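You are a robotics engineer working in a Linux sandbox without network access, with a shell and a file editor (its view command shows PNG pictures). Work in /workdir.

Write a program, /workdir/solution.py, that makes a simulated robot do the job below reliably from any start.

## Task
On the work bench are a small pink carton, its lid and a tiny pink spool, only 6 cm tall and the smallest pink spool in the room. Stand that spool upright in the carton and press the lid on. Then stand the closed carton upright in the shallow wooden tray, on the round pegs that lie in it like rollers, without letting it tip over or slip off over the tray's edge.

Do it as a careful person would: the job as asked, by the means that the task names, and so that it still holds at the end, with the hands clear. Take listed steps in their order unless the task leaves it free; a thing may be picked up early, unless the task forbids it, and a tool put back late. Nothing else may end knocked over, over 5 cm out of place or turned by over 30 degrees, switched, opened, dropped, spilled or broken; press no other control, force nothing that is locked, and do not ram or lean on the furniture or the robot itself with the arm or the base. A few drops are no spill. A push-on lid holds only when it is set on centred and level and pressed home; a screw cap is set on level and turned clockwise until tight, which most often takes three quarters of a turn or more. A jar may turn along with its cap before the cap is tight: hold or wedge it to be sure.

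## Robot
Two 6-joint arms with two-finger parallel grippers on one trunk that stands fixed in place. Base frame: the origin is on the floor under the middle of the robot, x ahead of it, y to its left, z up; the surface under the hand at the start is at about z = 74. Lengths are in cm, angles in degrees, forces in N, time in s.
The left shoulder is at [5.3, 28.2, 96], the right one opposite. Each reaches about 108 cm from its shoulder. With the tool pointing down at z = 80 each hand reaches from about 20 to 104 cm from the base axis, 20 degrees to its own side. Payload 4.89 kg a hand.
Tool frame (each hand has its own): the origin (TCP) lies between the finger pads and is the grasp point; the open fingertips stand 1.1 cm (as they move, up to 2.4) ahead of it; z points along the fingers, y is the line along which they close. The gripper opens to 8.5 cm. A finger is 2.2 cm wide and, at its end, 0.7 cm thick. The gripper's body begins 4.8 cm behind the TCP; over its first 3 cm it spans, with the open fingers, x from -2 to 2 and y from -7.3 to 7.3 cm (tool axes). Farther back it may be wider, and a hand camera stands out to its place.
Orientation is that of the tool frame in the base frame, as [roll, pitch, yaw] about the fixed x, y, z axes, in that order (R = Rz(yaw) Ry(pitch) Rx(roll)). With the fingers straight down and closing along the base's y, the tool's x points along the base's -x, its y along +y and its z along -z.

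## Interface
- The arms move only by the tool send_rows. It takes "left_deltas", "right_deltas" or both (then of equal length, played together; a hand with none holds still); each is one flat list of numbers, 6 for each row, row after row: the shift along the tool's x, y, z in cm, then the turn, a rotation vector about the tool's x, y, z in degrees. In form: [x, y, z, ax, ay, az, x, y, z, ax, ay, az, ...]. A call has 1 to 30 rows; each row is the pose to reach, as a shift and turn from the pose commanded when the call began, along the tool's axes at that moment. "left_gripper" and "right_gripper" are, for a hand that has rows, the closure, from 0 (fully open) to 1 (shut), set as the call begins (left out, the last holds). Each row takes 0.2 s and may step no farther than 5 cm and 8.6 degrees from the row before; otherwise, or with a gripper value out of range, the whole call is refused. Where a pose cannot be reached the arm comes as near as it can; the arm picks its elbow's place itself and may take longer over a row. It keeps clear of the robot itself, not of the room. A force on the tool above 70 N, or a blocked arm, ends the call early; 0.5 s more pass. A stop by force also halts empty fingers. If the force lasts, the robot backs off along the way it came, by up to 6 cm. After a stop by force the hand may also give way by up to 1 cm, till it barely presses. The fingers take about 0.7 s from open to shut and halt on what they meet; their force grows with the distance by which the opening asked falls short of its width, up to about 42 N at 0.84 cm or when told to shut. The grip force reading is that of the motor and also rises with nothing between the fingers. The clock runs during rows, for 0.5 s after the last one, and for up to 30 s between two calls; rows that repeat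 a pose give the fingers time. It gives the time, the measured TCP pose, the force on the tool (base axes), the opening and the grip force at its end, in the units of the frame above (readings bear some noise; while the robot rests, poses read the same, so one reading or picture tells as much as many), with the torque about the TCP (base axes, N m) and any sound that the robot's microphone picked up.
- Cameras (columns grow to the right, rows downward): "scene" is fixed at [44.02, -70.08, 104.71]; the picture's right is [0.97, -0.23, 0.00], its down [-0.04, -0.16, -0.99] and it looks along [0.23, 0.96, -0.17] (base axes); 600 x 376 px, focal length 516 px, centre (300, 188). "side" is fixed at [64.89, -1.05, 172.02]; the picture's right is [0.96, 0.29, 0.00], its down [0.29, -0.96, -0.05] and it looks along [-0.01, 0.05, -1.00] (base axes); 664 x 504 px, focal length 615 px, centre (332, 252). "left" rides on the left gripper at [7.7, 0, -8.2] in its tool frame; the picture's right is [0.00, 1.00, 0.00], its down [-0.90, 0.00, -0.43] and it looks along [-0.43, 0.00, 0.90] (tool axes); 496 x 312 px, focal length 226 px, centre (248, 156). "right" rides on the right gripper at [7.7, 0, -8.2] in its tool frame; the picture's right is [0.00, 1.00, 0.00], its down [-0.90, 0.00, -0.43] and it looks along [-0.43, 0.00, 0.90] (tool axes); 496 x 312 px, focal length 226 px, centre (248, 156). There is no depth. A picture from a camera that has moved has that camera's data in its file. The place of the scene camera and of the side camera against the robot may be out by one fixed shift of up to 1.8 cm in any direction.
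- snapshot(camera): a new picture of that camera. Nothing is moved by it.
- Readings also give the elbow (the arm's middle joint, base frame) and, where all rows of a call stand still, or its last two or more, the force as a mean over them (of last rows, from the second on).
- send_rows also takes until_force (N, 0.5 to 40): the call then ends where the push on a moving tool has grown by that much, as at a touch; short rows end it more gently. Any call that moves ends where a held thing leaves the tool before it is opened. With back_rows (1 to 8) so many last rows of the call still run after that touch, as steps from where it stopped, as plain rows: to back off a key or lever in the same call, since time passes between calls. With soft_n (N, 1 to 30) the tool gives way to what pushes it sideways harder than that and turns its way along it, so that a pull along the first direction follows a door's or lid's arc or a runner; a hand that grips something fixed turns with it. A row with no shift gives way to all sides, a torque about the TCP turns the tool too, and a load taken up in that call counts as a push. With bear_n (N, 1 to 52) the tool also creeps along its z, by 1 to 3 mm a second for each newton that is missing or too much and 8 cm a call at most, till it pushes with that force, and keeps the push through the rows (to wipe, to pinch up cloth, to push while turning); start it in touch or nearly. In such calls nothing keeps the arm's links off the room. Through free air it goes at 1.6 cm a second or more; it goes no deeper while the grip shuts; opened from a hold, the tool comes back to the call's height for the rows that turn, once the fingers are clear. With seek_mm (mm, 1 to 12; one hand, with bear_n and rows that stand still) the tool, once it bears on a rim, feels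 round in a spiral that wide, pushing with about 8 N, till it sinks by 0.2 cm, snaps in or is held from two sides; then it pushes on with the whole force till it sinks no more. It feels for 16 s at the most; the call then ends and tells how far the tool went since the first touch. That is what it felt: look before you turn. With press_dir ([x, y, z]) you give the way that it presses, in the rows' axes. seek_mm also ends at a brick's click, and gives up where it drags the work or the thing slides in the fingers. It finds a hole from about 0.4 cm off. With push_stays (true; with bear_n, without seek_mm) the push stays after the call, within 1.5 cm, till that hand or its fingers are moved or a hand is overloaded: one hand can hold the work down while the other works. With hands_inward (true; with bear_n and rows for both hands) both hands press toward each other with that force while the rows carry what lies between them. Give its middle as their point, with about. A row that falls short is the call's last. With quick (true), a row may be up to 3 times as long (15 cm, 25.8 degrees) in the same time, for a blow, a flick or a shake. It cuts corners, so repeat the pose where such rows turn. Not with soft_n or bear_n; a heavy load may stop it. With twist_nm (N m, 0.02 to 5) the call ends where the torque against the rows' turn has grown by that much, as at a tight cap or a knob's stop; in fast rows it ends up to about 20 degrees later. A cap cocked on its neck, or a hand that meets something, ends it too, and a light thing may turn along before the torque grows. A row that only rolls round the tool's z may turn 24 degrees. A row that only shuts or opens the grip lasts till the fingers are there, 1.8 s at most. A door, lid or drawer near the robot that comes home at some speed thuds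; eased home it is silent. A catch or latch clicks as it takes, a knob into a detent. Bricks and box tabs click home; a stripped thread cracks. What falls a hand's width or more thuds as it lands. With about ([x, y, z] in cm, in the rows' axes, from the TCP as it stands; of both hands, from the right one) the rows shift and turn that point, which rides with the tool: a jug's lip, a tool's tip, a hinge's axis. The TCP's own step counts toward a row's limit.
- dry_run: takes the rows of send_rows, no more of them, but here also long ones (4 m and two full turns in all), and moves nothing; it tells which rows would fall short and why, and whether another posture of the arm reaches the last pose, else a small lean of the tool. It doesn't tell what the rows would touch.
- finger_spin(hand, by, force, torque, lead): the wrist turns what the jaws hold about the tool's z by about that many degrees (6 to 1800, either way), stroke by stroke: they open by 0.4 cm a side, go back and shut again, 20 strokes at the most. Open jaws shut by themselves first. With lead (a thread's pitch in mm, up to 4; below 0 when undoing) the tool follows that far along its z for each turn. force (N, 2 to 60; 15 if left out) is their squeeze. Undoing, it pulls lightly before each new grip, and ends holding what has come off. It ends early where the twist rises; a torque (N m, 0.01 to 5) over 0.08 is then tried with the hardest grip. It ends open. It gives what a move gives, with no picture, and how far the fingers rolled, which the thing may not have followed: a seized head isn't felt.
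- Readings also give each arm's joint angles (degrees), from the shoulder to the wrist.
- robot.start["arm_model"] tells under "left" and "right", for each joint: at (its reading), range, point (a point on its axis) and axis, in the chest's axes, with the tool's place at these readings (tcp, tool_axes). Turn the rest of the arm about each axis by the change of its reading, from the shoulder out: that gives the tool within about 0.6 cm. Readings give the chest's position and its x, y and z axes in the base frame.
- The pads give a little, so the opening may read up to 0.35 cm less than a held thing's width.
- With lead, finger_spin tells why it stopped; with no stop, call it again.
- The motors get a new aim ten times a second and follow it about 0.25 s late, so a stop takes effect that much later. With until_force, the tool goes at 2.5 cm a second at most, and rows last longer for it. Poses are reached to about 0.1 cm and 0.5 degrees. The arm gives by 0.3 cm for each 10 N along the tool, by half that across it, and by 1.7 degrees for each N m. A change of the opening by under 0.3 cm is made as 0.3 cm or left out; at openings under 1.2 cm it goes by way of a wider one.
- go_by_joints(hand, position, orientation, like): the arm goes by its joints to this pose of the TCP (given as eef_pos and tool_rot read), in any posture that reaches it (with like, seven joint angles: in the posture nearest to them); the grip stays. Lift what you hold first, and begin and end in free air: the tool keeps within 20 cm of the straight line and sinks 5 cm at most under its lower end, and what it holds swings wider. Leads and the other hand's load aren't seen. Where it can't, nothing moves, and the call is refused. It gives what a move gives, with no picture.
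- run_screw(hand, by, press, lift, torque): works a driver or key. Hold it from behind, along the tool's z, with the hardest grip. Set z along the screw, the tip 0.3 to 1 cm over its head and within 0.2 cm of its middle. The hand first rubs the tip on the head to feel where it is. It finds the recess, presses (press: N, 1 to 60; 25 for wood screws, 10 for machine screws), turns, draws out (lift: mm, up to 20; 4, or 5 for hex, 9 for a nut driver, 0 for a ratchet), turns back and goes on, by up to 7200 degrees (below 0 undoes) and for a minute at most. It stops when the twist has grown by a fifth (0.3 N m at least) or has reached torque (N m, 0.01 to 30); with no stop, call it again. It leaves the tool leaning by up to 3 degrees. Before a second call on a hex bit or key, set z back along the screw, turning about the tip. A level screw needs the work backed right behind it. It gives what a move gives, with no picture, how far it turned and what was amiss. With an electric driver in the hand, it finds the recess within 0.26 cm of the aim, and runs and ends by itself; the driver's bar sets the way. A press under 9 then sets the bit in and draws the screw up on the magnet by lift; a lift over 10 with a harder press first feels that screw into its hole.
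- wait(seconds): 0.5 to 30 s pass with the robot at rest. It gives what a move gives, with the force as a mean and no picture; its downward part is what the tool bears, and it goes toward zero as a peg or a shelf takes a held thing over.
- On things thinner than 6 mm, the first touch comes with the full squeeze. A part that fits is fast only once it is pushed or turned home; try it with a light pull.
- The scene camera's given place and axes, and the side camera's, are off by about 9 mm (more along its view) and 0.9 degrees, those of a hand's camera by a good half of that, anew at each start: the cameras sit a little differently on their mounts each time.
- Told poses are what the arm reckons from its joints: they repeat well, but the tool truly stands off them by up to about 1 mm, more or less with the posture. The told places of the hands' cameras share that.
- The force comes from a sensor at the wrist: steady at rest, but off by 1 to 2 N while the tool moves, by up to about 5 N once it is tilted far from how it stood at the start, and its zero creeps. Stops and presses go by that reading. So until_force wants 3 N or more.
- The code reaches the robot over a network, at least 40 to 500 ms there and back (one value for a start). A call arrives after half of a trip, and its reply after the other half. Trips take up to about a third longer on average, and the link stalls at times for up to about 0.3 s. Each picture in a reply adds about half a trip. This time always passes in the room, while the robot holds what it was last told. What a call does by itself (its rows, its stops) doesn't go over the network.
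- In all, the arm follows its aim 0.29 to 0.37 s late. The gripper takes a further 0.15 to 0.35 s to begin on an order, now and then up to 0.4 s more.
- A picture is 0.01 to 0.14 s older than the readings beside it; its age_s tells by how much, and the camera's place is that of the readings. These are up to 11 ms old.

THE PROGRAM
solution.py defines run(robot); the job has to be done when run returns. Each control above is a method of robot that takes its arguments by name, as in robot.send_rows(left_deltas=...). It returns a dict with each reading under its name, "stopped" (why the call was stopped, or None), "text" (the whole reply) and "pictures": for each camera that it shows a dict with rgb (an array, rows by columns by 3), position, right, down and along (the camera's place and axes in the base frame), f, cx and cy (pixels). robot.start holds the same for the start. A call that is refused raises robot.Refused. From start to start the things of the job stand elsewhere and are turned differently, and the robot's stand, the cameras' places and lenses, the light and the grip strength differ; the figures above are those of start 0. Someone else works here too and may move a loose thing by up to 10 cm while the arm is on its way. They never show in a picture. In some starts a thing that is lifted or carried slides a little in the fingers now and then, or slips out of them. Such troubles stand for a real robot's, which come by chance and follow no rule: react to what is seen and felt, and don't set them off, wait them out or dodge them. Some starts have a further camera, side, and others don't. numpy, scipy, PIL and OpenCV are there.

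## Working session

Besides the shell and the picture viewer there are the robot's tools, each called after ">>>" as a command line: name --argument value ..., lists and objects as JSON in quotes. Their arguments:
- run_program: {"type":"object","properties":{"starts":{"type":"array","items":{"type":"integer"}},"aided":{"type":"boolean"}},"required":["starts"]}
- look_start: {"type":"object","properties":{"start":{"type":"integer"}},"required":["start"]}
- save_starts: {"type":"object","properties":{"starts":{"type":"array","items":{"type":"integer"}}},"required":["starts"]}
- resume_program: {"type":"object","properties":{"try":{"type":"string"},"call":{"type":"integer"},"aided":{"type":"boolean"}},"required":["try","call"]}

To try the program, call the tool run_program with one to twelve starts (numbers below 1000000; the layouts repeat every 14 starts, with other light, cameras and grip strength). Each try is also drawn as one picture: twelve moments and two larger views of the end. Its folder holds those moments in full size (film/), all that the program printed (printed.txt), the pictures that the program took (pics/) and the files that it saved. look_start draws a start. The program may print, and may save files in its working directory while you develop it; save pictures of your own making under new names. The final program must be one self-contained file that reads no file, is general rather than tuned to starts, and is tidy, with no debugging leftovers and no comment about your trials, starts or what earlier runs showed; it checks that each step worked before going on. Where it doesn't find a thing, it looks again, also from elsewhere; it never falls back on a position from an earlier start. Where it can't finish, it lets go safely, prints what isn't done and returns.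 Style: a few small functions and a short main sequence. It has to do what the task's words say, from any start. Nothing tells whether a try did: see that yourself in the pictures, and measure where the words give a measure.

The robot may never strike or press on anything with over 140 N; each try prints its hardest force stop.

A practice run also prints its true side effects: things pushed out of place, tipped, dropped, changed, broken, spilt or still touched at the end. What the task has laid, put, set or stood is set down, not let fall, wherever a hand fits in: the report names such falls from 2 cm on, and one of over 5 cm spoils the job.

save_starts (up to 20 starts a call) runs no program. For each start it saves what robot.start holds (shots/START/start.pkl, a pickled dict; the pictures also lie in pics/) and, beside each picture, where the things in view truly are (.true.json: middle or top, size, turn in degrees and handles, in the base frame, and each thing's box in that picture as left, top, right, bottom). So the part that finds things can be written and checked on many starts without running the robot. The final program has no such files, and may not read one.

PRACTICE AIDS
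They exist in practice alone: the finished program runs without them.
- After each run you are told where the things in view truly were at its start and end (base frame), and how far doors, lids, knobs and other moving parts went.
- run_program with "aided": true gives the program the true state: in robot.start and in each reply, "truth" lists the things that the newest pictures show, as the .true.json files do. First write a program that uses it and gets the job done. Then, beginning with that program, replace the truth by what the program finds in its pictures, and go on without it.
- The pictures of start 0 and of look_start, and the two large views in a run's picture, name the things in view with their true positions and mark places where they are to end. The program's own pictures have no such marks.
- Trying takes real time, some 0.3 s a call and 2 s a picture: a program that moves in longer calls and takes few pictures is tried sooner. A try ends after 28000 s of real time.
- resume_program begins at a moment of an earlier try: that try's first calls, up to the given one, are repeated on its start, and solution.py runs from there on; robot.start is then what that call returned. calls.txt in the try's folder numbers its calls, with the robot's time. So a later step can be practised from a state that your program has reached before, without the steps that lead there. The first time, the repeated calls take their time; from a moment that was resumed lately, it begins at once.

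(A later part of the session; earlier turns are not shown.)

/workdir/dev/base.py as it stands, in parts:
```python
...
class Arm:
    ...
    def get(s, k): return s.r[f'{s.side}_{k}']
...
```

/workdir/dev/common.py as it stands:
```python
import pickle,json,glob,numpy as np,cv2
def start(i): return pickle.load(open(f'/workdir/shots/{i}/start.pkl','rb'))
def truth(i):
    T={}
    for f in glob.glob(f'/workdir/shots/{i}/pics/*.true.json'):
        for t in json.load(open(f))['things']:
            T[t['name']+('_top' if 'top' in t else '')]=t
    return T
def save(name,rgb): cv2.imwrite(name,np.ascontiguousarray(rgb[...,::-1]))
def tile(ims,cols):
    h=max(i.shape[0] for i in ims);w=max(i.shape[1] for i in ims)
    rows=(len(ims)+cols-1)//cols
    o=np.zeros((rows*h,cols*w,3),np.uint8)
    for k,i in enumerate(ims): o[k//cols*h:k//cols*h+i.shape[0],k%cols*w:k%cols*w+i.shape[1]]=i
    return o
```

>>> run_program --starts '[0,1,4,5,6,7,8,9,10,11]' --aided true

```text
start 0: the program ran to its end; ended at 88 s after 75 calls; force stops 0; side effects: none; picture: runs/010_start0/film.png
truly, at the start (base frame, cm): yarn spool middle [60.9, -5.3, 76.8], turned -58.0 degrees; label box top [69.3, 18.1, 74.4], turned 82.0 degrees; label box middle [69.3, 18.1, 77.4], turned 82.0 degrees; peg tray top [91.5, 17.5, 74.5], turned -90.0 degrees; box lid middle [70.0, -13.0, 74.6], turned -90.0 degrees; start ring middle [82.8, 28.7, 74.3], turned -90.0 degrees
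truly, at the end (base frame, cm): yarn spool middle [69.4, 18.2, 77.2], turned 25.0 degrees; label box top [69.4, 18.1, 74.4], turned 83.0 degrees; label box middle [69.4, 18.1, 77.4], turned 83.0 degrees; peg tray top [91.5, 17.5, 74.5], turned -90.0 degrees; box lid middle [87.7, 19.0, 76.6], turned 179.0 degrees; spare peg middle [91.5, 17.3, 75.3], turned -90.0 degrees; spare peg middle [91.5, 20.3, 75.3], turned -90.0 degrees; peg tray middle [91.5, 17.5, 75.4], turned -90.0 degrees; spare peg middle [91.5, 14.3, 75.3], turned -90.0 degrees; zero key middle [89.2, 6.9, 77.5], slid to -0.0 (shut 0.0, open 0.4); start ring middle [82.8, 28.7, 74.3], turned -90.0 degrees; end counter middle [88.0, 5.0, 75.7], turned -90.0 degrees; count key middle [89.2, 3.5, 77.5], slid to -0.0 (shut 0.0, open 0.4); warp cone middle [110.0, 22.0, 82.0], turned -90.0 degrees; warp card middle [86.0, -8.0, 74.0], turned -86.0 degrees; shuttle drawer middle [73.6, 30.7, 62.6], slid to 0.0 (shut 0.0, open 30.0)
truly, parts that move: zero key slides from 0 (shut) to 4 (open) mm: -0 at the start, -0 to -0 on the way, -0 at the end; count key slides from 0 (shut) to 4 (open) mm: -0 at the start, -0 to -0 on the way, -0 at the end; shuttle drawer slides from 0 (shut) to 300 (open) mm: 0 at the start, 0 to 0 on the way, 0 at the end; tool drawer slides from 0 (shut) to 300 (open) mm: 0 at the start, 0 to 0 on the way, 0 at the end

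start 1: the program ran to its end; ended at 102 s after 75 calls; force stops 0; side effects: none; picture: runs/010_start1/film.png
truly, at the start (base frame, cm): yarn spool middle [62.6, 4.2, 76.8], turned -17.0 degrees; label box top [48.8, -16.3, 74.4], turned 165.0 degrees; label box middle [48.8, -16.3, 77.4], turned 165.0 degrees; peg tray top [81.5, 17.5, 74.5], turned -90.0 degrees; box lid middle [60.0, -13.0, 74.6], turned -90.0 degrees; start ring middle [72.8, 28.7, 74.3], turned -90.0 degrees; zero key middle [79.2, 6.9, 77.5], slid to -0.0 (shut 0.0, open 0.4); spare peg middle [81.5, 20.3, 75.3], turned -90.0 degrees; spare peg middle [81.5, 17.3, 75.3], turned -90.0 degrees; count key middle [79.2, 3.5, 77.5], slid to -0.0 (shut 0.0, open 0.4); spare peg middle [81.5, 14.3, 75.3], turned -90.0 degrees; peg tray middle [81.5, 17.5, 75.4], turned -90.0 degrees; end counter middle [78.0, 5.0, 75.7], turned -90.0 degrees; old warp slip middle [76.5, -22.5, 74.0], its own corners [[73.3, -15.9, 74.0], [72.2, -28.5, 74.0], [79.7, -29.2, 74.0], [80.8, -16.5, 74.0]], 100% lying open; warp card middle [76.0, -8.0, 74.0], turned -86.0 degrees; pencil middle [80.0, -31.5, 74.4], turned -2.0 degrees
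truly, at the end (base frame, cm): yarn spool middle [77.6, 18.8, 79.3], turned -16.0 degrees; label box top [77.6, 18.7, 76.4], turned 180.0 degrees; label box middle [77.6, 18.7, 79.4], turned 180.0 degrees; peg tray top [81.5, 17.5, 74.5], turned -90.0 degrees; box lid middle [77.6, 18.7, 82.5], turned 0.0 degrees; spare peg middle [81.5, 17.3, 75.3], turned -90.0 degrees; spare peg middle [81.5, 20.5, 75.3], turned -90.0 degrees; peg tray middle [81.5, 17.5, 75.4], turned -90.0 degrees; spare peg middle [81.5, 14.3, 75.3], turned -90.0 degrees; zero key middle [79.2, 6.9, 77.5], slid to -0.0 (shut 0.0, open 0.4); start ring middle [72.8, 28.7, 74.3], turned -90.0 degrees; end counter middle [78.0, 5.0, 75.7], turned -90.0 degrees; count key middle [79.2, 3.5, 77.5], slid to -0.0 (shut 0.0, open 0.4); warp cone middle [100.0, 22.0, 82.0], turned -90.0 degrees; warp card middle [76.0, -8.0, 74.0], turned -86.0 degrees; warp yarn middle [86.9, 46.5, 74.2]
truly, parts that move: zero key slides from 0 (shut) to 4 (open) mm: -0 at the start, -0 to -0 on the way, -0 at the end; count key slides from 0 (shut) to 4 (open) mm: -0 at the start, -0 to -0 on the way, -0 at the end; shuttle drawer slides from 0 (shut) to 300 (open) mm: 0 at the start, 0 to 0 on the way, 0 at the end; tool drawer slides from 0 (shut) to 300 (open) mm: 0 at the start, 0 to 0 on the way, 0 at the end

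start 4: the program ran to its end; ended at 113 s after 75 calls; force stops 0; side effects: none; picture: runs/010_start4/film.png
truly, at the start (base frame, cm): yarn spool middle [68.8, 4.8, 76.8], turned -19.0 degrees; label box top [57.3, -25.1, 74.4], turned 88.0 degrees; label box middle [57.3, -25.1, 77.4], turned 88.0 degrees; peg tray top [91.5, 12.5, 74.5], turned -90.0 degrees; start ring middle [82.8, 23.7, 74.3], turned -90.0 degrees; box lid middle [70.0, -18.0, 74.6], turned -90.0 degrees; zero key middle [89.2, 1.9, 77.5], slid to -0.0 (shut 0.0, open 0.4); end counter middle [88.0, 0.0, 75.7], turned -90.0 degrees; count key middle [89.2, -1.5, 77.5], slid to -0.0 (shut 0.0, open 0.4); shuttle drawer middle [73.6, 25.7, 62.6], slid to 0.0 (shut 0.0, open 30.0)
truly, at the end (base frame, cm): yarn spool middle [87.5, 13.9, 79.3], turned -17.0 degrees; label box top [87.4, 13.9, 76.4], turned 0.0 degrees; label box middle [87.4, 13.9, 79.4], turned 0.0 degrees; peg tray top [91.5, 12.5, 74.5], turned -90.0 degrees; box lid middle [87.4, 13.9, 82.4], turned -180.0 degrees; spare peg middle [91.5, 12.3, 75.3], turned -90.0 degrees; spare peg middle [91.5, 15.3, 75.3], turned -90.0 degrees; peg tray middle [91.5, 12.5, 75.4], turned -90.0 degrees; spare peg middle [91.5, 9.3, 75.3], turned -90.0 degrees; zero key middle [89.2, 1.9, 77.5], slid to -0.0 (shut 0.0, open 0.4); start ring middle [82.8, 23.7, 74.3], turned -90.0 degrees; end counter middle [88.0, 0.0, 75.7], turned -90.0 degrees; count key middle [89.2, -1.5, 77.5], slid to -0.0 (shut 0.0, open 0.4); warp cone middle [110.0, 17.0, 82.0], turned -90.0 degrees; warp card middle [86.0, -13.0, 74.0], turned -86.0 degrees; shuttle drawer middle [73.6, 25.7, 62.6], slid to 0.0 (shut 0.0,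 open 30.0)
truly, parts that move: zero key slides from 0 (shut) to 4 (open) mm: -0 at the start, -0 to -0 on the way, -0 at the end; count key slides from 0 (shut) to 4 (open) mm: -0 at the start, -0 to -0 on the way, -0 at the end; shuttle drawer slides from 0 (shut) to 300 (open) mm: 0 at the start, 0 to 0 on the way, 0 at the end; tool drawer slides from 0 (shut) to 300 (open) mm: 0 at the start, 0 to 0 on the way, 0 at the end

start 5: the program ran to its end; ended at 112 s after 75 calls; force stops 0; side effects: none; picture: runs/010_start5/film.png
truly, at the start (base frame, cm): yarn spool middle [62.9, 36.6, 76.8], turned 18.0 degrees; label box top [74.9, 3.6, 74.4], turned -74.0 degrees; label box middle [74.9, 3.6, 77.4], turned -74.0 degrees; peg tray top [86.5, 17.5, 74.5], turned -90.0 degrees; box lid middle [65.0, -13.0, 74.6], turned -90.0 degrees; start ring middle [77.8, 28.7, 74.3], turned -90.0 degrees; warp card middle [81.0, -8.0, 74.0], turned -86.0 degrees; old warp slip middle [81.5, -22.5, 74.0], its own corners [[78.3, -15.9, 74.0], [77.2, -28.5, 74.0], [84.7, -29.2, 74.0], [85.8, -16.5, 74.0]], 100% lying open; count key middle [84.2, 3.5, 77.5], slid to -0.0 (shut 0.0, open 0.4); shuttle drawer middle [68.6, 30.7, 62.6], slid to 0.0 (shut 0.0, open 30.0); end counter middle [83.0, 5.0, 75.7], turned -90.0 degrees; zero key middle [84.2, 6.9, 77.5], slid to -0.0 (shut 0.0, open 0.4); spare peg middle [86.5, 20.3, 75.3], turned -90.0 degrees; warp yarn middle [91.9, 46.5, 74.2]; pencil middle [85.0, -31.5, 74.4], turned -2.0 degrees; spare peg middle [86.5, 17.3, 75.3], turned -90.0 degrees
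truly, at the end (base frame, cm): yarn spool middle [82.6, 18.9, 79.3], turned 18.0 degrees; label box top [82.6, 18.9, 76.4], turned 0.0 degrees; label box middle [82.6, 18.9, 79.4], turned 0.0 degrees; peg tray top [86.5, 17.5, 74.5], turned -90.0 degrees; box lid middle [82.6, 18.9, 82.5], turned -2.0 degrees; spare peg middle [86.5, 17.3, 75.3], turned -90.0 degrees; spare peg middle [86.5, 20.6, 75.3], turned -90.0 degrees; peg tray middle [86.5, 17.5, 75.4], turned -90.0 degrees; spare peg middle [86.5, 14.3, 75.3], turned -90.0 degrees; zero key middle [84.2, 6.9, 77.5], slid to -0.0 (shut 0.0, open 0.4); start ring middle [77.8, 28.7, 74.3], turned -90.0 degrees; end counter middle [83.0, 5.0, 75.7], turned -90.0 degrees; count key middle [84.2, 3.5, 77.5], slid to -0.0 (shut 0.0, open 0.4); warp cone middle [105.0, 22.0, 82.0], turned -90.0 degrees; warp card middle [81.0, -8.0, 74.0], turned -86.0 degrees; warp yarn middle [91.9, 46.5, 74.2]
truly, parts that move: count key slides from 0 (shut) to 4 (open) mm: -0 at the start, -0 to -0 on the way, -0 at the end; shuttle drawer slides from 0 (shut) to 300 (open) mm: 0 at the start, 0 to 0 on the way, 0 at the end; zero key slides from 0 (shut) to 4 (open) mm: -0 at the start, -0 to -0 on the way, -0 at the end; tool drawer slides from 0 (shut) to 300 (open) mm: 0 at the start, 0 to 0 on the way, 0 at the end

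start 6: the program ran to its end; ended at 89 s after 75 calls; force stops 0; side effects: none; picture: runs/010_start6/film.png
truly, at the start (base frame, cm): yarn spool middle [62.6, 32.6, 76.8], turned 73.0 degrees; label box top [75.3, 6.3, 74.4], turned -4.0 degrees; label box middle [75.3, 6.3, 77.4], turned -4.0 degrees; peg tray top [86.5, 17.5, 74.5], turned -90.0 degrees; box lid middle [65.0, -13.0, 74.6], turned -90.0 degrees; warp card middle [81.0, -8.0, 74.0], turned -86.0 degrees; old warp slip middle [81.5, -22.5, 74.0], its own corners [[78.3, -15.9, 74.0], [77.2, -28.5, 74.0], [84.7, -29.2, 74.0], [85.8, -16.5, 74.0]], 100% lying open; count key middle [84.2, 3.5, 77.5], slid to -0.0 (shut 0.0, open 0.4); end counter middle [83.0, 5.0, 75.7], turned -90.0 degrees; start ring middle [77.8, 28.7, 74.3], turned -90.0 degrees; zero key middle [84.2, 6.9, 77.5], slid to -0.0 (shut 0.0, open 0.4); pencil middle [85.0, -31.5, 74.4], turned -2.0 degrees
truly, at the end (base frame, cm): yarn spool middle [75.3, 6.3, 77.2], turned 70.0 degrees; label box top [75.3, 6.3, 74.4], turned -3.0 degrees; label box middle [75.3, 6.3, 77.4], turned -3.0 degrees; peg tray top [86.5, 17.5, 74.5], turned -90.0 degrees; box lid middle [82.5, 18.7, 76.6], turned 1.0 degrees; spare peg middle [86.5, 17.3, 75.3], turned -90.0 degrees; spare peg middle [86.5, 20.3, 75.3], turned -90.0 degrees; peg tray middle [86.5, 17.5, 75.4], turned -90.0 degrees; spare peg middle [86.5, 14.3, 75.3], turned -90.0 degrees; zero key middle [84.2, 6.9, 77.5], slid to -0.0 (shut 0.0, open 0.4); start ring middle [77.8, 28.7, 74.3], turned -90.0 degrees; end counter middle [83.0, 5.0, 75.7], turned -90.0 degrees; count key middle [84.2, 3.5, 77.5], slid to -0.0 (shut 0.0, open 0.4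); warp cone middle [105.0, 22.0, 82.0], turned -90.0 degrees; warp card middle [81.0, -8.0, 74.0], turned -86.0 degrees; shuttle drawer middle [68.6, 30.7, 62.6], slid to 0.0 (shut 0.0, open 30.0)
truly, parts that move: count key slides from 0 (shut) to 4 (open) mm: -0 at the start, -0 to -0 on the way, -0 at the end; zero key slides from 0 (shut) to 4 (open) mm: -0 at the start, -0 to -0 on the way, -0 at the end; shuttle drawer slides from 0 (shut) to 300 (open) mm: 0 at the start, 0 to 0 on the way, 0 at the end; tool drawer slides from 0 (shut) to 300 (open) mm: 0 at the start, 0 to 0 on the way, 0 at the end

start 7: the program ran to its end; ended at 90 s after 75 calls; force stops 0; side effects: none; picture: runs/010_start7/film.png
truly, at the start (base frame, cm): yarn spool middle [57.1, 5.5, 76.8], turned 172.0 degrees; label box top [48.9, -9.8, 74.4], turned -26.0 degrees; label box middle [48.9, -9.8, 77.4], turned -26.0 degrees; peg tray top [81.5, 17.5, 74.5], turned -90.0 degrees; pencil middle [80.0, -31.5, 74.4], turned -2.0 degrees; old warp slip middle [76.5, -22.5, 74.0], its own corners [[73.3, -15.9, 74.0], [72.2, -28.5, 74.0], [79.7, -29.2, 74.0], [80.8, -16.5, 74.0]], 100% lying open; box lid middle [60.0, -13.0, 74.6], turned -90.0 degrees; zero key middle [79.2, 6.9, 77.5], slid to -0.0 (shut 0.0, open 0.4); woven sample middle [82.7, -45.2, 74.1], its own corners [[72.1, -34.4, 74.2], [72.6, -56.1, 74.1], [92.6, -55.7, 74.1], [92.1, -34.0, 74.1]], 100% lying open; start ring middle [72.8, 28.7, 74.3], turned -90.0 degrees; count key middle [79.2, 3.5, 77.5], slid to -0.0 (shut 0.0, open 0.4); end counter middle [78.0, 5.0, 75.7], turned -90.0 degrees; spare peg middle [81.5, 17.3, 75.3], turned -90.0 degrees; spare peg middle [81.5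, 14.3, 75.3], turned -90.0 degrees; spare peg middle [81.5, 20.3, 75.3], turned -90.0 degrees; peg tray middle [81.5, 17.5, 75.4], turned -90.0 degrees
truly, at the end (base frame, cm): yarn spool middle [77.5, 19.0, 79.3], turned 170.0 degrees; label box top [77.5, 18.9, 76.4], turned 0.0 degrees; label box middle [77.5, 18.9, 79.4], turned 0.0 degrees; peg tray top [81.5, 17.5, 74.5], turned -90.0 degrees; box lid middle [77.5, 18.8, 82.5], turned 0.0 degrees; spare peg middle [81.5, 20.3, 75.3], turned -90.0 degrees; spare peg middle [81.5, 17.3, 75.3], turned -90.0 degrees; peg tray middle [81.5, 17.5, 75.4], turned -90.0 degrees; spare peg middle [81.5, 14.3, 75.3], turned -90.0 degrees; zero key middle [79.2, 6.9, 77.5], slid to -0.0 (shut 0.0, open 0.4); start ring middle [72.8, 28.7, 74.3], turned -90.0 degrees; end counter middle [78.0, 5.0, 75.7], turned -90.0 degrees; count key middle [79.2, 3.5, 77.5], slid to -0.0 (shut 0.0, open 0.4); warp cone middle [100.0, 22.0, 82.0], turned -90.0 degrees; warp card middle [76.0, -8.0, 74.0], turned -86.0 degrees; warp yarn middle [86.9, 46.5, 74.2]
truly, parts that move: zero key slides from 0 (shut) to 4 (open) mm: -0 at the start, -0 to -0 on the way, -0 at the end; count key slides from 0 (shut) to 4 (open) mm: -0 at the start, -0 to -0 on the way, -0 at the end; tool drawer slides from 0 (shut) to 300 (open) mm: 0 at the start, 0 to 0 on the way, 0 at the end

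start 8: the program ran to its end; ended at 89 s after 75 calls; force stops 0; side effects: none; picture: runs/010_start8/film.png
truly, at the start (base frame, cm): yarn spool middle [64.8, 20.0, 76.8], turned -39.0 degrees; label box top [53.0, -24.2, 74.4], turned -59.0 degrees; label box middle [53.0, -24.2, 77.4], turned -59.0 degrees; peg tray top [86.5, 12.5, 74.5], turned -90.0 degrees; box lid middle [65.0, -18.0, 74.6], turned -90.0 degrees; old warp slip middle [81.5, -27.5, 74.0], its own corners [[78.3, -20.9, 74.0], [77.2, -33.5, 74.0], [84.7, -34.2, 74.0], [85.8, -21.5, 74.0]], 100% lying open; pencil middle [85.0, -36.5, 74.4], turned -2.0 degrees; warp card middle [81.0, -13.0, 74.0], turned -86.0 degrees; woven sample middle [87.7, -50.2, 74.1], its own corners [[77.1, -39.4, 74.2], [77.6, -61.1, 74.1], [97.6, -60.7, 74.1], [97.1, -39.0, 74.1]], 100% lying open; count key middle [84.2, -1.5, 77.5], slid to -0.0 (shut 0.0, open 0.4); start ring middle [77.8, 23.7, 74.3], turned -90.0 degrees; end counter middle [83.0, 0.0, 75.7], turned -90.0 degrees; tool drawer middle [68.6, -41.8, 62.6], slid to 0.0 (shut 0.0, open 30.0); zero key middle [84.2, 1.9, 77.5], slid to -0.0 (shut 0.0, open 0.4)
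truly, at the end (base frame, cm): yarn spool middle [82.5, 13.8, 79.3], turned -36.0 degrees; label box top [82.5, 13.8, 76.4], turned 0.0 degrees; label box middle [82.5, 13.8, 79.4], turned 0.0 degrees; peg tray top [86.5, 12.5, 74.5], turned -90.0 degrees; box lid middle [82.5, 13.8, 82.4], turned 0.0 degrees; spare peg middle [86.5, 15.3, 75.3], turned -90.0 degrees; spare peg middle [86.5, 12.3, 75.3], turned -90.0 degrees; peg tray middle [86.5, 12.5, 75.4], turned -90.0 degrees; spare peg middle [86.5, 9.3, 75.3], turned -90.0 degrees; zero key middle [84.2, 1.9, 77.5], slid to -0.0 (shut 0.0, open 0.4); start ring middle [77.8, 23.7, 74.3], turned -90.0 degrees; end counter middle [83.0, 0.0, 75.7], turned -90.0 degrees; count key middle [84.2, -1.5, 77.5], slid to -0.0 (shut 0.0, open 0.4); warp cone middle [105.0, 17.0, 82.0], turned -90.0 degrees; warp card middle [81.0, -13.0, 74.0], turned -86.0 degrees; shuttle drawer middle [68.6, 25.7, 62.6], slid to 0.0 (shut 0.0, open 30.0)
truly, parts that move: count key slides from 0 (shut) to 4 (open) mm: -0 at the start, -0 to -0 on the way, -0 at the end; tool drawer slides from 0 (shut) to 300 (open) mm: 0 at the start, 0 to 0 on the way, 0 at the end; zero key slides from 0 (shut) to 4 (open) mm: -0 at the start, -0 to -0 on the way, -0 at the end; shuttle drawer slides from 0 (shut) to 300 (open) mm: 0 at the start, 0 to 0 on the way, 0 at the end

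start 9: the program ran to its end; ended at 85 s after 75 calls; force stops 0; side effects: none; picture: runs/010_start9/film.png
truly, at the start (base frame, cm): yarn spool middle [52.7, 0.3, 76.8], turned -173.0 degrees; label box top [54.6, -7.0, 74.4], turned -76.0 degrees; label box middle [54.6, -7.0, 77.4], turned -76.0 degrees; peg tray top [86.5, 17.5, 74.5], turned -90.0 degrees; box lid middle [65.0, -13.0, 74.6], turned -90.0 degrees; start ring middle [77.8, 28.7, 74.3], turned -90.0 degrees; old warp slip middle [81.5, -22.5, 74.0], its own corners [[78.3, -15.9, 74.0], [77.2, -28.5, 74.0], [84.7, -29.2, 74.0], [85.8, -16.5, 74.0]], 100% lying open; zero key middle [84.2, 6.9, 77.5], slid to -0.0 (shut 0.0, open 0.4); pencil middle [85.0, -31.5, 74.4], turned -2.0 degrees; end counter middle [83.0, 5.0, 75.7], turned -90.0 degrees; count key middle [84.2, 3.5, 77.5], slid to -0.0 (shut 0.0, open 0.4); spare peg middle [86.5, 17.3, 75.3], turned -90.0 degrees; spare peg middle [86.5, 20.3, 75.3], turned -90.0 degrees; spare peg middle [86.5, 14.3, 75.3], turned -90.0 degrees; peg tray middle [86.5, 17.5, 75.4], turned -90.0 degrees
truly, at the end (base frame, cm): yarn spool middle [82.6, 18.8, 79.3], turned -170.0 degrees; label box top [82.6, 18.8, 76.4], turned 0.0 degrees; label box middle [82.6, 18.8, 79.4], turned 0.0 degrees; peg tray top [86.5, 17.5, 74.5], turned -90.0 degrees; box lid middle [82.6, 18.8, 82.4], turned 0.0 degrees; spare peg middle [86.5, 17.3, 75.3], turned -90.0 degrees; spare peg middle [86.5, 20.3, 75.3], turned -90.0 degrees; peg tray middle [86.5, 17.5, 75.4], turned -90.0 degrees; spare peg middle [86.5, 14.3, 75.3], turned -90.0 degrees; zero key middle [84.2, 6.9, 77.5], slid to -0.0 (shut 0.0, open 0.4); start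 ring middle [77.8, 28.7, 74.3], turned -90.0 degrees; end counter middle [83.0, 5.0, 75.7], turned -90.0 degrees; count key middle [84.2, 3.5, 77.5], slid to -0.0 (shut 0.0, open 0.4); warp cone middle [105.0, 22.0, 82.0], turned -90.0 degrees; warp card middle [81.0, -8.0, 74.0], turned -86.0 degrees; shuttle drawer middle [68.6, 30.7, 62.6], slid to 0.0 (shut 0.0, open 30.0)
truly, parts that move: zero key slides from 0 (shut) to 4 (open) mm: -0 at the start, -0 to -0 on the way, -0 at the end; count key slides from 0 (shut) to 4 (open) mm: -0 at the start, -0 to -0 on the way, -0 at the end; shuttle drawer slides from 0 (shut) to 300 (open) mm: 0 at the start, 0 to 0 on the way, 0 at the end; tool drawer slides from 0 (shut) to 300 (open) mm: 0 at the start, 0 to 0 on the way, 0 at the end

start 10: the program ran to its end; ended at 87 s after 75 calls; force stops 0; side effects: none; picture: runs/010_start10/film.png
truly, at the start (base frame, cm): yarn spool middle [65.3, 10.3, 76.8], turned 2.0 degrees; label box top [74.9, 6.0, 74.4], turned 38.0 degrees; label box middle [74.9, 6.0, 77.4], turned 38.0 degrees; peg tray top [86.5, 17.5, 74.5], turned -90.0 degrees; box lid middle [65.0, -13.0, 74.6], turned -90.0 degrees; old warp slip middle [81.5, -22.5, 74.0], its own corners [[78.3, -15.9, 74.0], [77.2, -28.5, 74.0], [84.7, -29.2, 74.0], [85.8, -16.5, 74.0]], 100% lying open; pencil middle [85.0, -31.5, 74.4], turned -2.0 degrees; start ring middle [77.8, 28.7, 74.3], turned -90.0 degrees; warp card middle [81.0, -8.0, 74.0], turned -86.0 degrees; spare peg middle [86.5, 20.3, 75.3], turned -90.0 degrees; count key middle [84.2, 3.5, 77.5], slid to -0.0 (shut 0.0, open 0.4); spare peg middle [86.5, 17.3, 75.3], turned -90.0 degrees; peg tray middle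 [86.5, 17.5, 75.4], turned -90.0 degrees; end counter middle [83.0, 5.0, 75.7], turned -90.0 degrees; woven sample middle [87.7, -45.2, 74.1], its own corners [[77.1, -34.4, 74.2], [77.6, -56.1, 74.1], [97.6, -55.7, 74.1], [97.1, -34.0, 74.1]], 100% lying open; zero key middle [84.2, 6.9, 77.5], slid to -0.0 (shut 0.0, open 0.4)
truly, at the end (base frame, cm): yarn spool middle [74.9, 6.0, 77.2], turned 41.0 degrees; label box top [74.9, 6.0, 74.4], turned 38.0 degrees; label box middle [74.9, 6.0, 77.4], turned 38.0 degrees; peg tray top [86.5, 17.5, 74.5], turned -90.0 degrees; box lid middle [82.6, 18.9, 76.6], turned 179.0 degrees; spare peg middle [86.5, 17.3, 75.3], turned -90.0 degrees; spare peg middle [86.5, 20.3, 75.3], turned -90.0 degrees; peg tray middle [86.5, 17.5, 75.4], turned -90.0 degrees; spare peg middle [86.5, 14.3, 75.3], turned -90.0 degrees; zero key middle [84.2, 6.9, 77.5], slid to -0.0 (shut 0.0, open 0.4); start ring middle [77.8, 28.7, 74.3], turned -90.0 degrees; end counter middle [83.0, 5.0, 75.7], turned -90.0 degrees; count key middle [84.2, 3.5, 77.5], slid to -0.0 (shut 0.0, open 0.4); warp cone middle [105.0, 22.0, 82.0], turned -90.0 degrees; warp card middle [81.0, -8.0, 74.0], turned -86.0 degrees; warp yarn middle [91.9, 46.5, 74.2]
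truly, parts that move: count key slides from 0 (shut) to 4 (open) mm: -0 at the start, -0 to -0 on the way, -0 at the end; zero key slides from 0 (shut) to 4 (open) mm: -0 at the start, -0 to -0 on the way, -0 at the end; shuttle drawer slides from 0 (shut) to 300 (open) mm: 0 at the start, 0 to 0 on the way, 0 at the end

start 11: the program ran to its end; ended at 124 s after 75 calls; force stops 0; side effects: none; picture: runs/010_start11/film.png
truly, at the start (base frame, cm): yarn spool middle [66.7, 9.9, 76.8], turned 51.0 degrees; label box top [52.4, 3.8, 74.4], turned 39.0 degrees; label box middle [52.4, 3.8, 77.4], turned 39.0 degrees; peg tray top [86.5, 22.5, 74.5], turned -90.0 degrees; box lid middle [65.0, -8.0, 74.6], turned -90.0 degrees; start ring middle [77.8, 33.7, 74.3], turned -90.0 degrees; spare peg middle [86.5, 25.3, 75.3], turned -90.0 degrees; spare peg middle [86.5, 22.3, 75.3], turned -90.0 degrees; old warp slip middle [81.5, -17.5, 74.0], its own corners [[78.3, -10.9, 74.0], [77.2, -23.5, 74.0], [84.7, -24.2, 74.0], [85.8, -11.5, 74.0]], 100% lying open; peg tray middle [86.5, 22.5, 75.4], turned -90.0 degrees; warp card middle [81.0, -3.0, 74.0], turned -86.0 degrees; spare peg middle [86.5, 19.3, 75.3], turned -90.0 degrees; zero key middle [84.2, 11.9, 77.5], slid to -0.0 (shut 0.0, open 0.4); shuttle drawer middle [68.6, 35.7, 62.6], slid to 0.0 (shut 0.0, open 30.0); end counter middle [83.0, 10.0, 75.7], turned -90.0 degrees; pencil middle [85.0, -26.5, 74.4], turned -2.0 degrees
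truly, at the end (base frame, cm): yarn spool middle [82.7, 23.7, 79.3], turned 53.0 degrees; label box top [82.6, 23.7, 76.4], turned 0.0 degrees; label box middle [82.6, 23.7, 79.4], turned 0.0 degrees; peg tray top [86.5, 22.5, 74.5], turned -90.0 degrees; box lid middle [82.6, 23.7, 82.5], turned -179.0 degrees; spare peg middle [86.5, 22.3, 75.3], turned -90.0 degrees; spare peg middle [86.5, 25.3, 75.3], turned -90.0 degrees; peg tray middle [86.5, 22.5, 75.4], turned -90.0 degrees; spare peg middle [86.5, 19.3, 75.3], turned -90.0 degrees; zero key middle [84.2, 11.9, 77.5], slid to -0.0 (shut 0.0, open 0.4); start ring middle [77.8, 33.7, 74.3], turned -90.0 degrees; end counter middle [83.0, 10.0, 75.7], turned -90.0 degrees; count key middle [84.2, 8.5, 77.5], slid to -0.0 (shut 0.0, open 0.4); warp cone middle [105.0, 27.0, 82.0], turned -90.0 degrees; warp card middle [81.0, -3.0, 74.0], turned -86.0 degrees; warp yarn middle [91.9, 51.5, 74.2]
truly, parts that move: zero key slides from 0 (shut) to 4 (open) mm: -0 at the start, -0 to -0 on the way, -0 at the end; shuttle drawer slides from 0 (shut) to 300 (open) mm: 0 at the start, 0 to 0 on the way, 0 at the end; count key slides from 0 (shut) to 4 (open) mm: -0 at the start, -0 to -0 on the way, -0 at the end; tool drawer slides from 0 (shut) to 300 (open) mm: 0 at the start, 0 to 0 on the way, 0 at the end
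```

```bash
cd /workdir; for i in 0 1 4 5 6 7 8 9 10 11; do echo "== $i $(grep -h 'OFFSET\|ERR' runs/010_start$i/notes.txt) | $(grep -hE '^(spool|lid|box) (gripped|lifted|carried|over)' runs/010_start$i/notes.txt | sed -E 's/.*, ([0-9]+), \[([^]]*)\]\)$/\1[\2]/; s/, /,/g' | tr '\n' ' ')"; grep -hE '^lid touch|^pull' runs/010_start$i/notes.txt | sed -E 's/\[[^]]*\] w [0-9.]+//; s/stopped.*tool ch?a?n?g?e?/STOP/' | cut -c1-110 | tr '\n' ' '; echo; done
```

```text
== 0 OFFSET [0.   0.15 0.  ] | 0[-0.04,-0.01,4.3] 0[-0.07,-0.01,4.37] 1[0.0,-0.0,4.32] 0[-0.08,0.03,4.29] 0[-0.01,0.01,1.82] 0[-0.05,0.02,1.81] 1[0.03,0.04,1.78] 0[-0.03,-0.04,1.82] 0[-0.02,-0.0,1.6] 0[-0.02,-0.03,8.64] 0[18.16,-0.71,8.6] 
lid touch 58.9  Fz 2.3 STOPd  x lid ([69.4, 18.1, 81.4], -98.0, 0, [-0.02, -0.07, 1.79]) pull 60.4  Fz -0.5  l box ([69.3, 18.1, 77.4], 82.0, 0, [0.07, -0.07, 7.23]) 
== 1 OFFSET [0.3 0.  0. ] | 0[0.01,-0.0,4.4] 0[0.01,0.01,4.47] 0[0.0,0.04,4.5] 0[-0.02,-0.03,4.42] 0[-0.06,-0.01,1.73] 0[-0.07,-0.03,1.76] 0[-0.04,-0.01,1.72] 0[-0.01,0.05,1.65] 0[-0.07,0.05,1.6] 1[-0.0,0.01,1.64] 3[-0.05,-0.06,1.8] 
lid touch 69.7  Fz 0.6 STOPd  x lid ([48.8, -16.5, 81.3], -15.0, 2, [-0.08, -0.01, 1.71]) pull 71.9  Fz -0.7  l box ([48.8, -16.3, 77.4], 165.0, 0, [-0.25, 0.02, 7.09]) 
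== 4 OFFSET [0.2 0.  0. ] | 0[-0.03,0.05,4.42] 0[-0.04,0.07,4.45] 0[-0.03,0.01,4.34] 0[-0.07,-0.01,4.32] 1[-0.02,0.02,1.63] 1[-0.08,0.08,1.61] 1[-0.0,0.07,1.67] 1[-0.02,-0.0,1.64] 0[-0.03,-0.04,1.64] 0[0.04,-0.04,1.59] 0[0.0,0.04,1.6] 
lid touch 77.5  Fz 1.4 STOPd x lid ([57.2, -25.0, 80.4], -92.0, 1, [-0.02, 0.08, 1.63]) pull 80.0  Fz -0.2  l box ([57.2, -25.1, 78.8], 88.0, 1, [-0.04, -0.0, 4.65]) 
== 5 OFFSET [0.15 0.   0.  ] | 0[0.01,-0.0,4.31] 0[-0.04,-0.04,4.3] 1[0.01,-0.07,4.43] 1[-0.01,-0.05,4.34] 0[0.03,-0.01,1.83] 0[-0.0,0.02,1.82] 1[0.05,-0.0,1.76] 0[0.06,0.03,1.8] 1[0.0,-0.04,1.62] 1[-0.0,-0.0,1.55] 2[-0.06,0.0,1.62] 
lid touch 78.0  Fz 1.7 STOPd  x lid ([74.8, 3.5, 81.4], -74.0, 1, [0.03, -0.02, 1.75]) pull 80.6  Fz -0.3  l box ([74.9, 3.6, 77.4], -74.0, 0, [-0.16, 0.06, 7.18]) 
== 6 OFFSET [0.  0.3 0. ] | 0[-0.02,-0.01,4.33] 0[-0.07,-0.04,4.35] 0[-0.06,0.01,4.39] 1[-0.01,-0.01,4.42] 0[-0.02,0.02,1.77] 0[0.03,0.05,1.72] 0[-0.05,-0.0,1.78] 0[-0.07,0.07,1.74] 0[0.01,0.05,1.61] 0[-0.0,0.02,8.58] 0[7.13,-12.5,8.64] 
lid touch 60.9  Fz 1.6 STOPd  x lid ([75.1, 6.3, 81.4], -4.0, 0, [0.02, -0.01, 1.72]) pull 62.4  Fz -0.4  l box ([75.3, 6.3, 77.4], -4.0, 0, [0.01, -0.3, 7.16]) 
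== 7 OFFSET [0.15 0.   0.  ] | 0[0.07,0.06,4.33] 0[0.08,-0.01,4.36] 1[0.05,-0.03,4.3] 0[0.05,0.1,4.36] 0[-0.0,0.02,1.8] 0[0.03,0.01,1.8] 0[-0.0,0.01,1.84] 0[0.05,-0.0,1.78] 0[-0.05,0.03,1.62] 0[-0.05,0.09,1.56] 0[-0.05,0.05,1.61] 
lid touch 60.1  Fz 2.3 STOPd  x lid ([48.9, -10.0, 81.4], -26.0, 0, [0.05, -0.02, 1.77]) pull 61.7  Fz -0.3  l box ([48.9, -9.8, 77.4], -26.0, 0, [-0.12, 0.05, 7.21]) 
== 8 OFFSET [0.1 0.  0. ] | 0[0.04,-0.02,4.38] 0[0.07,-0.0,4.45] 1[-0.03,-0.04,4.42] 1[0.04,-0.07,4.46] 0[0.02,-0.01,1.83] 0[0.02,-0.02,1.71] 0[-0.03,0.0,1.81] 0[0.02,0.01,1.84] 0[0.02,-0.03,1.65] 0[0.0,0.02,1.65] 1[-0.0,0.01,1.7] 
lid touch 60.9  Fz 1.2 STOPd x lid ([52.9, -24.3, 80.4], -59.0, 0, [0.1, 0.0, 1.75]) pull 62.5  Fz -1.3  l box ([52.9, -24.2, 78.8], -59.0, 0, [0.03, 0.04, 4.8]) 
== 9 OFFSET [0.  0.1 0. ] | 0[-0.03,-0.02,4.35] 0[0.01,0.02,4.39] 0[0.02,0.03,4.36] 0[-0.0,0.03,4.42] 0[-0.05,0.07,1.82] 0[-0.03,-0.01,1.79] 1[0.03,0.01,1.78] 1[-0.05,0.05,1.78] 0[-0.06,0.04,1.57] 0[-0.09,-0.02,1.58] 0[-0.05,0.01,1.58] 
lid touch 58.7  Fz 1.4 STOPd x lid ([54.6, -6.9, 80.4], -76.0, 0, [0.0, 0.02, 1.76]) pull 60.2  Fz -1.0  l box ([54.6, -6.9, 78.9], -76.0, 0, [-0.02, 0.0, 4.73]) 
== 10 OFFSET [0.3 0.  0. ] | 1[-0.0,-0.04,4.32] 1[-0.0,-0.04,4.34] 2[0.05,-0.02,4.37] 2[0.05,-0.04,4.38] 0[-0.0,-0.1,1.85] 1[0.0,-0.05,1.82] 0[-0.08,-0.06,1.86] 1[-0.13,-0.04,1.76] 0[-0.05,-0.02,1.54] 0[-0.11,-0.08,8.62] 0[7.64,-12.8,8.52] 
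lid touch 58.3  Fz 2.2 STOPd  x lid ([74.8, 6.1, 81.4], -142.0, 0, [-0.09, -0.02, 1.79]) pull 59.9  Fz -0.6  l box ([74.9, 6.0, 77.4], 38.0, 0, [-0.21, -0.02, 7.22]) 
== 11 OFFSET [0.2 0.  0. ] | 0[-0.03,0.01,4.33] 0[-0.03,0.02,4.32] 0[-0.02,0.07,4.39] 0[-0.09,0.02,4.39] 0[0.03,0.01,1.81] 0[0.0,0.0,1.76] 0[-0.05,-0.02,1.8] 0[0.07,0.01,1.74] 0[0.01,-0.02,1.59] 0[0.03,-0.05,1.61] 0[0.07,-0.08,1.58] 
lid touch 84.8  Fz 2.6 STOPd  x lid ([52.3, 3.9, 81.4], -141.0, 0, [0.02, -0.0, 1.74]) pull 88.0  Fz -0.6  l box ([52.4, 3.8, 77.4], 39.0, 0, [-0.27, 0.03, 7.22]) 
```

```bash
cd /workdir/dev; cat > cal.py <<'E'
from common import *
from scipy.spatial.transform import Rotation as Rot
from scipy.optimize import least_squares
import itertools,time
BENCH=74.0
class View:
    def __init__(s,pic,mount=None):
        s.rgb=pic['rgb'];s.f=pic['f'];s.c=np.array([pic['cx'],pic['cy']])-.5
        s.p0=np.array(pic['position'],float);s.R0=np.column_stack([pic['right'],pic['down'],pic['along']])
        s.mount=np.zeros(6) if mount is None else mount
    @property
    def p(s): return s.p0+s.R0@s.mount[:3]
    @property
    def R(s): return s.R0@Rot.from_rotvec(s.mount[3:6],degrees=True).as_matrix()
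    def project(s,X):
        q=(X-s.p)@s.R
        return s.c+s.f*q[...,:2]/np.maximum(q[...,2:],1e-3)
    def lift(s,uv,z):
        d=np.concatenate([(uv-s.c)/s.f,np.ones(uv.shape[:-1]+(1,))],-1)@s.R.T
        return s.p+d*((z-s.p[2])/d[...,2:])
def rect(v,X,img):
    uv=v.project(X).astype('f4')
    return cv2.remap(img,uv[...,0],uv[...,1],cv2.INTER_LINEAR),uv
def matches(views,centre,S=6,half=36,P=12,W=14):
    ax=np.arange(-half,half,1/S)
    X=np.stack(np.broadcast_arrays(centre[0]+ax[None],centre[1]+ax[:,None],BENCH),-1)
    maps=[];oks=[]
    for v in views:
        g=np.log(cv2.cvtColor(v.rgb,cv2.COLOR_RGB2GRAY).astype('f4')+10)
        free=np.ones(g.shape,'f4');free[175:]=0;free[175:225,190:306]=1
        m,_=rect(v,X,g);ok,_=rect(v,X,free)
        maps.append(cv2.GaussianBlur(m,(0,0),.9)-cv2.GaussianBlur(m,(0,0),4));oks.append(cv2.erode((ok>.99).astype('u1'),np.ones((2*P+1,)*2),borderValue=0))
    out=[]
    for i,j in itertools.combinations(range(len(views)),2):
        ok=oks[i]&oks[j];ok[:P+W]=0;ok[-P-W-1:]=0;ok[:,:P+W]=0;ok[:,-P-W-1:]=0
        pts=cv2.goodFeaturesToTrack(maps[i],150,.002,8,mask=ok,blockSize=11)
        for x,y in ([] if pts is None else pts[:,0].astype(int)):
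            r=cv2.matchTemplate(maps[j][y-P-W:y+P+W+1,x-P-W:x+P+W+1],maps[i][y-P:y+P+1,x-P:x+P+1],cv2.TM_CCOEFF_NORMED)
            b,a=np.unravel_index(r.argmax(),r.shape)
            if r[b,a]<.7 or not(0<a<2*W and 0<b<2*W): continue
            n=r[b-1:b+2,a-1:a+2];gy,gx=(n[2,1]-n[0,1])/2,(n[1,2]-n[1,0])/2
            xy=(n[2,2]+n[0,0]-n[0,2]-n[2,0])/4
            H=-np.array([[n[1,2]+n[1,0]-2*n[1,1],xy],[xy,n[2,1]+n[0,1]-2*n[1,1]]])
            if np.linalg.eigvalsh(H)[0]<.005: continue
            d=np.array([a-W,b-W])+np.linalg.solve(H,[gx,gy])
            out.append((i,j,views[i].project(X[y,x]),views[j].project(X[y,x]+np.r_[d/S,0]),np.linalg.cholesky(H/np.trace(H)*2).T))
    return out
def solve(views,M,mount,scales):
    I=np.array([m[0] for m in M]);J=np.array([m[1] for m in M]);A=np.array([m[2] for m in M]);B=np.array([m[3] for m in M]);Wt=np.array([m[4] for m in M])
    def err(x):
        mount[:]=x;e=np.zeros((len(M),2))
        for k,v in enumerate(views):
            e[I==k]+=v.lift(A[I==k],BENCH)[:,:2];e[J==k]-=v.lift(B[J==k],BENCH)[:,:2]
        return np.einsum('nij,nj->ni',Wt,e)
    x=mount.copy()
    for s in scales:
        for it in range(3):
            w=1/(1+(err(x)**2).sum(1)/s**2)
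            x=least_squares(lambda x:np.r_[(err(x)*w[:,None]).ravel(),.03*x],x,method='lm').x
    e=np.linalg.norm(err(x),axis=1)
    return e
def calibrate(pics,centre):
    mount=np.zeros(6);views=[View(p,mount) for p in pics]
    M=matches(views,centre);e=solve(views,M,mount,(1,.5,.25,.12))
    M=matches(views,centre,W=4);e=solve(views,M,mount,(.1,.06))
    return mount,e
if __name__=='__main__':
  for i in (0,1,4,5,6,7,8,9,10,11):
    L=pickle.load(open(f'../runs/010_start{i}/log.pkl','rb'))
    for sel in ((0,1,2,3,4,5),(2,3,4),(0,1,5)):
        t=time.time();m,e=calibrate([L[k]['pic'] for k in sel],(76,5))
        print(i,sel,np.round(m,2),len(e),(e<.08).sum(),round(np.median(e),3),round(time.time()-t,1))
E
python3 cal.py; python3 -c "
from common import *
L=pickle.load(open('../runs/010_start5/log.pkl','rb'))
save('m2.png',tile([L[i]['pic']['rgb'] for i in range(6)],3))
"
```

```text
0 (0, 1, 2, 3, 4, 5) [-0.45  0.06  0.28  0.03  0.61 -0.43] 95 27 0.143 0.4
0 (2, 3, 4) [ 0.26  0.05 -1.07 -0.05 -0.51  0.85] 23 16 0.036 0.2
0 (0, 1, 5) [ 0.1   0.13  0.6   0.2   0.13 -0.5 ] 25 24 0.015 0.2
1 (0, 1, 2, 3, 4, 5) [-0.07  0.43  0.21  0.24 -0.1   0.5 ] 228 150 0.04 0.5
1 (2, 3, 4) [-0.05 -0.15  0.48 -0.72 -0.15 -0.27] 21 12 0.077 0.2
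1 (0, 1, 5) [-0.04  0.41  0.26  0.22 -0.15  0.5 ] 57 42 0.035 0.2
4 (0, 1, 2, 3, 4, 5) [-0.03 -0.42 -0.2   0.21 -0.31  0.18] 42 33 0.024 0.4
4 (2, 3, 4) [-0.   -0.99  0.08  0.52  0.04 -0.03] 2 2 0.042 0.2
4 (0, 1, 5) [ 0.07 -0.38  0.84  0.3  -0.09 -0.01] 15 15 0.018 0.2
5 (0, 1, 2, 3, 4, 5) [ 0.07 -0.73  0.92  0.16 -0.15  0.14] 175 85 0.081 0.5
5 (2, 3, 4) [ 0.27 -0.75  0.86  0.1  -0.49  0.37] 5 3 0.02 0.2
5 (0, 1, 5) [ 0.17 -0.66  1.    0.26 -0.24  0.14] 58 36 0.049 0.2
6 (0, 1, 2, 3, 4, 5) [ 0.34  0.04 -0.6  -0.26 -0.52 -0.16] 156 105 0.041 0.5
6 (2, 3, 4) [ 0.13 -0.59 -0.64 -0.52  0.1  -5.25] 10 6 0.053 0.2
6 (0, 1, 5) [ 0.32  0.05 -0.61 -0.25 -0.49 -0.17] 54 38 0.033 0.2
7 (0, 1, 2, 3, 4, 5) [ 0.21 -0.28 -0.31 -0.23  0.44 -0.09] 280 180 0.045 0.6
7 (2, 3, 4) [ 0.93 -2.46  1.1  -3.47 -1.29 -5.24] 21 6 0.126 0.2
7 (0, 1, 5) [ 0.35 -0.17 -0.19 -0.06  0.26 -0.07] 77 61 0.039 0.2
8 (0, 1, 2, 3, 4, 5) [ 0.01 -0.01  0.32 -0.06 -0.63  0.22] 101 55 0.063 0.4
8 (2, 3, 4) [ 2.25  0.3   0.72  2.29 -4.57 -5.56] 17 7 0.096 0.2
8 (0, 1, 5) [ 0.32  0.34  0.52  0.44 -1.01  0.2 ] 31 16 0.065 0.2
9 (0, 1, 2, 3, 4, 5) [ 0.34 -0.15 -0.25  0.1  -0.03  0.13] 116 80 0.045 0.4
9 (2, 3, 4) [ 0.36 -0.35 -0.17 -0.29 -0.09  0.09] 10 5 0.551 0.2
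9 (0, 1, 5) [ 0.41 -0.15 -0.19  0.11 -0.1   0.12] 34 28 0.033 0.2
10 (0, 1, 2, 3, 4, 5) [-0.26  0.39  0.34  0.17  0.09  0.3 ] 104 65 0.052 0.5
10 (2, 3, 4) [ 0.14 -0.3   0.84 -0.2  -0.49 -4.84] 12 6 0.082 0.2
10 (0, 1, 5) [ 0.18  0.67  0.7   0.6  -0.38  0.31] 31 24 0.035 0.2
11 (0, 1, 2, 3, 4, 5) [-0.4   0.19 -0.77  0.12  0.2  -0.14] 272 168 0.047 0.5
11 (2, 3, 4) [-0.48 -0.02 -0.6  -0.24  0.33 -0.53] 65 41 0.048 0.2
11 (0, 1, 5) [-0.25  0.35 -0.67  0.35  0.01 -0.08] 41 33 0.025 0.2
```

View /workdir/dev/m2.png

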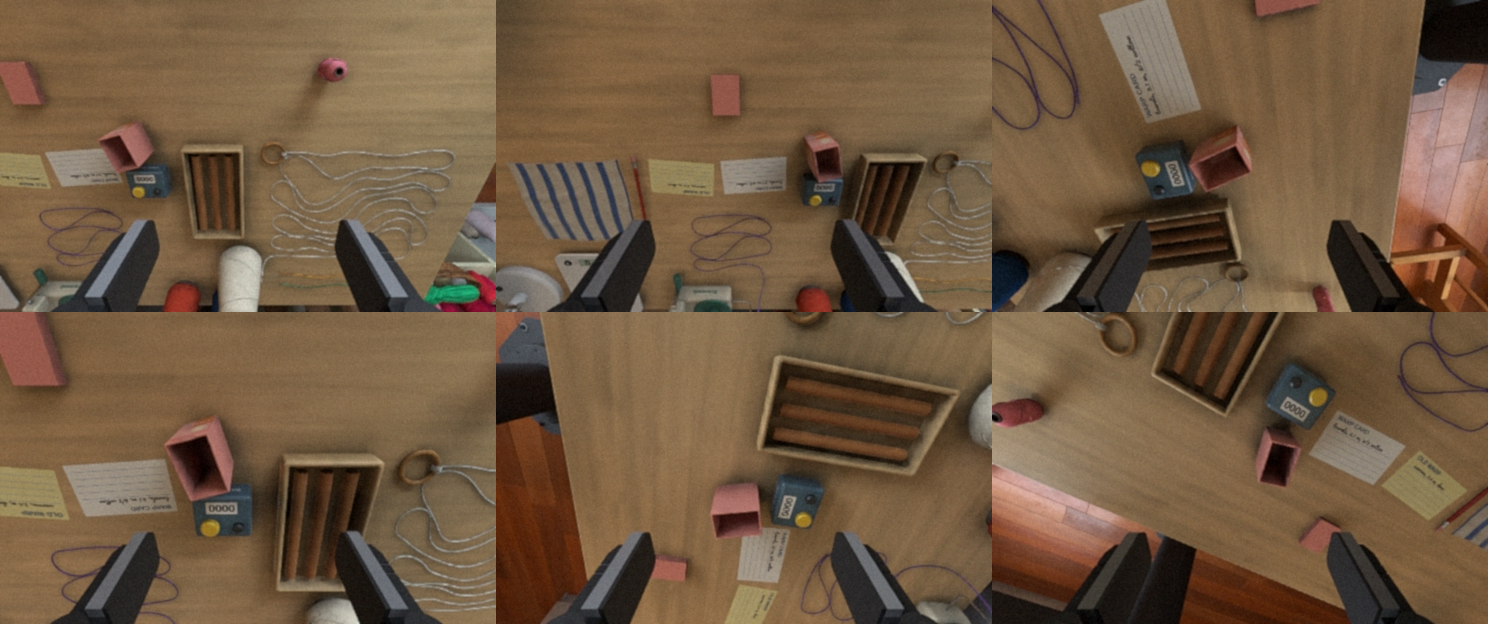

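```bash
cd /workdir/dev; cat > col.py <<'E'
from cal import *
def boxv(size,z0=0): return np.array([[x*size[0]/2,y*size[1]/2,z0+z*size[2]] for x in(-1,1) for y in(-1,1) for z in(0,1)])
def sil(v,V,t):
    X=V@Rot.from_euler('z',t['yaw'],degrees=True).as_matrix().T+[*t['centre'][:2],t['foot_top_z'][0]]
    m=np.zeros(v.rgb.shape[:2],'u1');cv2.fillConvexPoly(m,cv2.convexHull(np.round(v.project(X)).astype('i4')),1);return m
a=np.linspace(0,6.28,16)
SH={'yarn spool':np.array([[1.3*np.cos(t),1.3*np.sin(t),z] for t in a for z in(.6,4.8)]),'label box':boxv((4,6,6.8)),'box lid':boxv((4.5,6.5,1.2))}
for i in (0,1,4,5,6,7,8,9,10,11):
    L=pickle.load(open(f'../runs/010_start{i}/log.pkl','rb'))
    m,e=calibrate([L[k]['pic'] for k in range(6)],(76,5))
    D={k:[] for k in list(SH)+['wood','floor']}
    for l in L[:6]:
        v=View(l['pic'],m);im=np.log(cv2.GaussianBlur(v.rgb.astype('f4'),(0,0),1)+4)
        uv=np.dstack([im[...,0]-im[...,1],im[...,1]-im[...,2]]);top=np.zeros((312,496),bool);top[:180]=1
        G=v.lift(np.dstack(np.meshgrid(np.arange(496.),np.arange(312.))),74)
        for t in l['snap']['truth']:
            if t['name'] in SH and 'centre' in t: D[t['name']].append(uv[(cv2.erode(sil(v,SH[t['name']],t),np.ones((5,5)))>0)&top])
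        tx=[t for t in L[0]['snap']['truth'] if t['name']=='peg tray'][0];tx=tx.get('top',tx.get('centre'))[0]
        D['wood'].append(uv[top&(G[...,0]>tx-33)&(G[...,0]<tx-12)&(abs(G[...,1])<50)]);D['floor'].append(uv[top&(G[...,0]<tx-39)])
    w=np.median(np.concatenate(D['wood']),0);s=f'{i} wood {w.round(2)} '
    for k in D:
        d=np.concatenate(D[k])-w;q=np.percentile(d,[5,50,95],axis=0)
        s+=f'| {k[-5:]} u'+'/'.join('%d'%(100*x) for x in q[:,0])+' v'+'/'.join('%d'%(100*x) for x in q[:,1])
    print(s)
E
python3 col.py
```

```text
0 wood [0.25 0.46] | spool u4/36/46 v-41/-36/-6| l box u6/36/66 v-23/-12/0| x lid u4/25/26 v-20/-19/1| wood u-4/0/25 v-13/0/3| floor u-21/8/45 v-36/-16/47Traceback (most recent call last):
  File "/workdir/dev/col.py", line 22, in <module>
    d=np.concatenate(D[k])-w;q=np.percentile(d,[5,50,95],axis=0)
                               ~~~~~~~~~~~~~^^^^^^^^^^^^^^^^^^^^
    return _quantile_unchecked(
        a, q, axis, out, overwrite_input, method, keepdims, weights)
    return _ureduce(a,
                    func=_quantile_ureduce_func,
    ...<5 lines>...
                    overwrite_input=overwrite_input,
                    method=method)
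    r = func(a, **kwargs)
    result = _quantile(arr,
                       quantiles=q,
    ...<2 lines>...
                       out=out,
                       weights=wgt)
    slices_having_nans = np.isnan(arr[-1, ...])
                                  ~~~^^^^^^^^^
IndexError: index -1 is out of bounds for axis 0 with size 0
```

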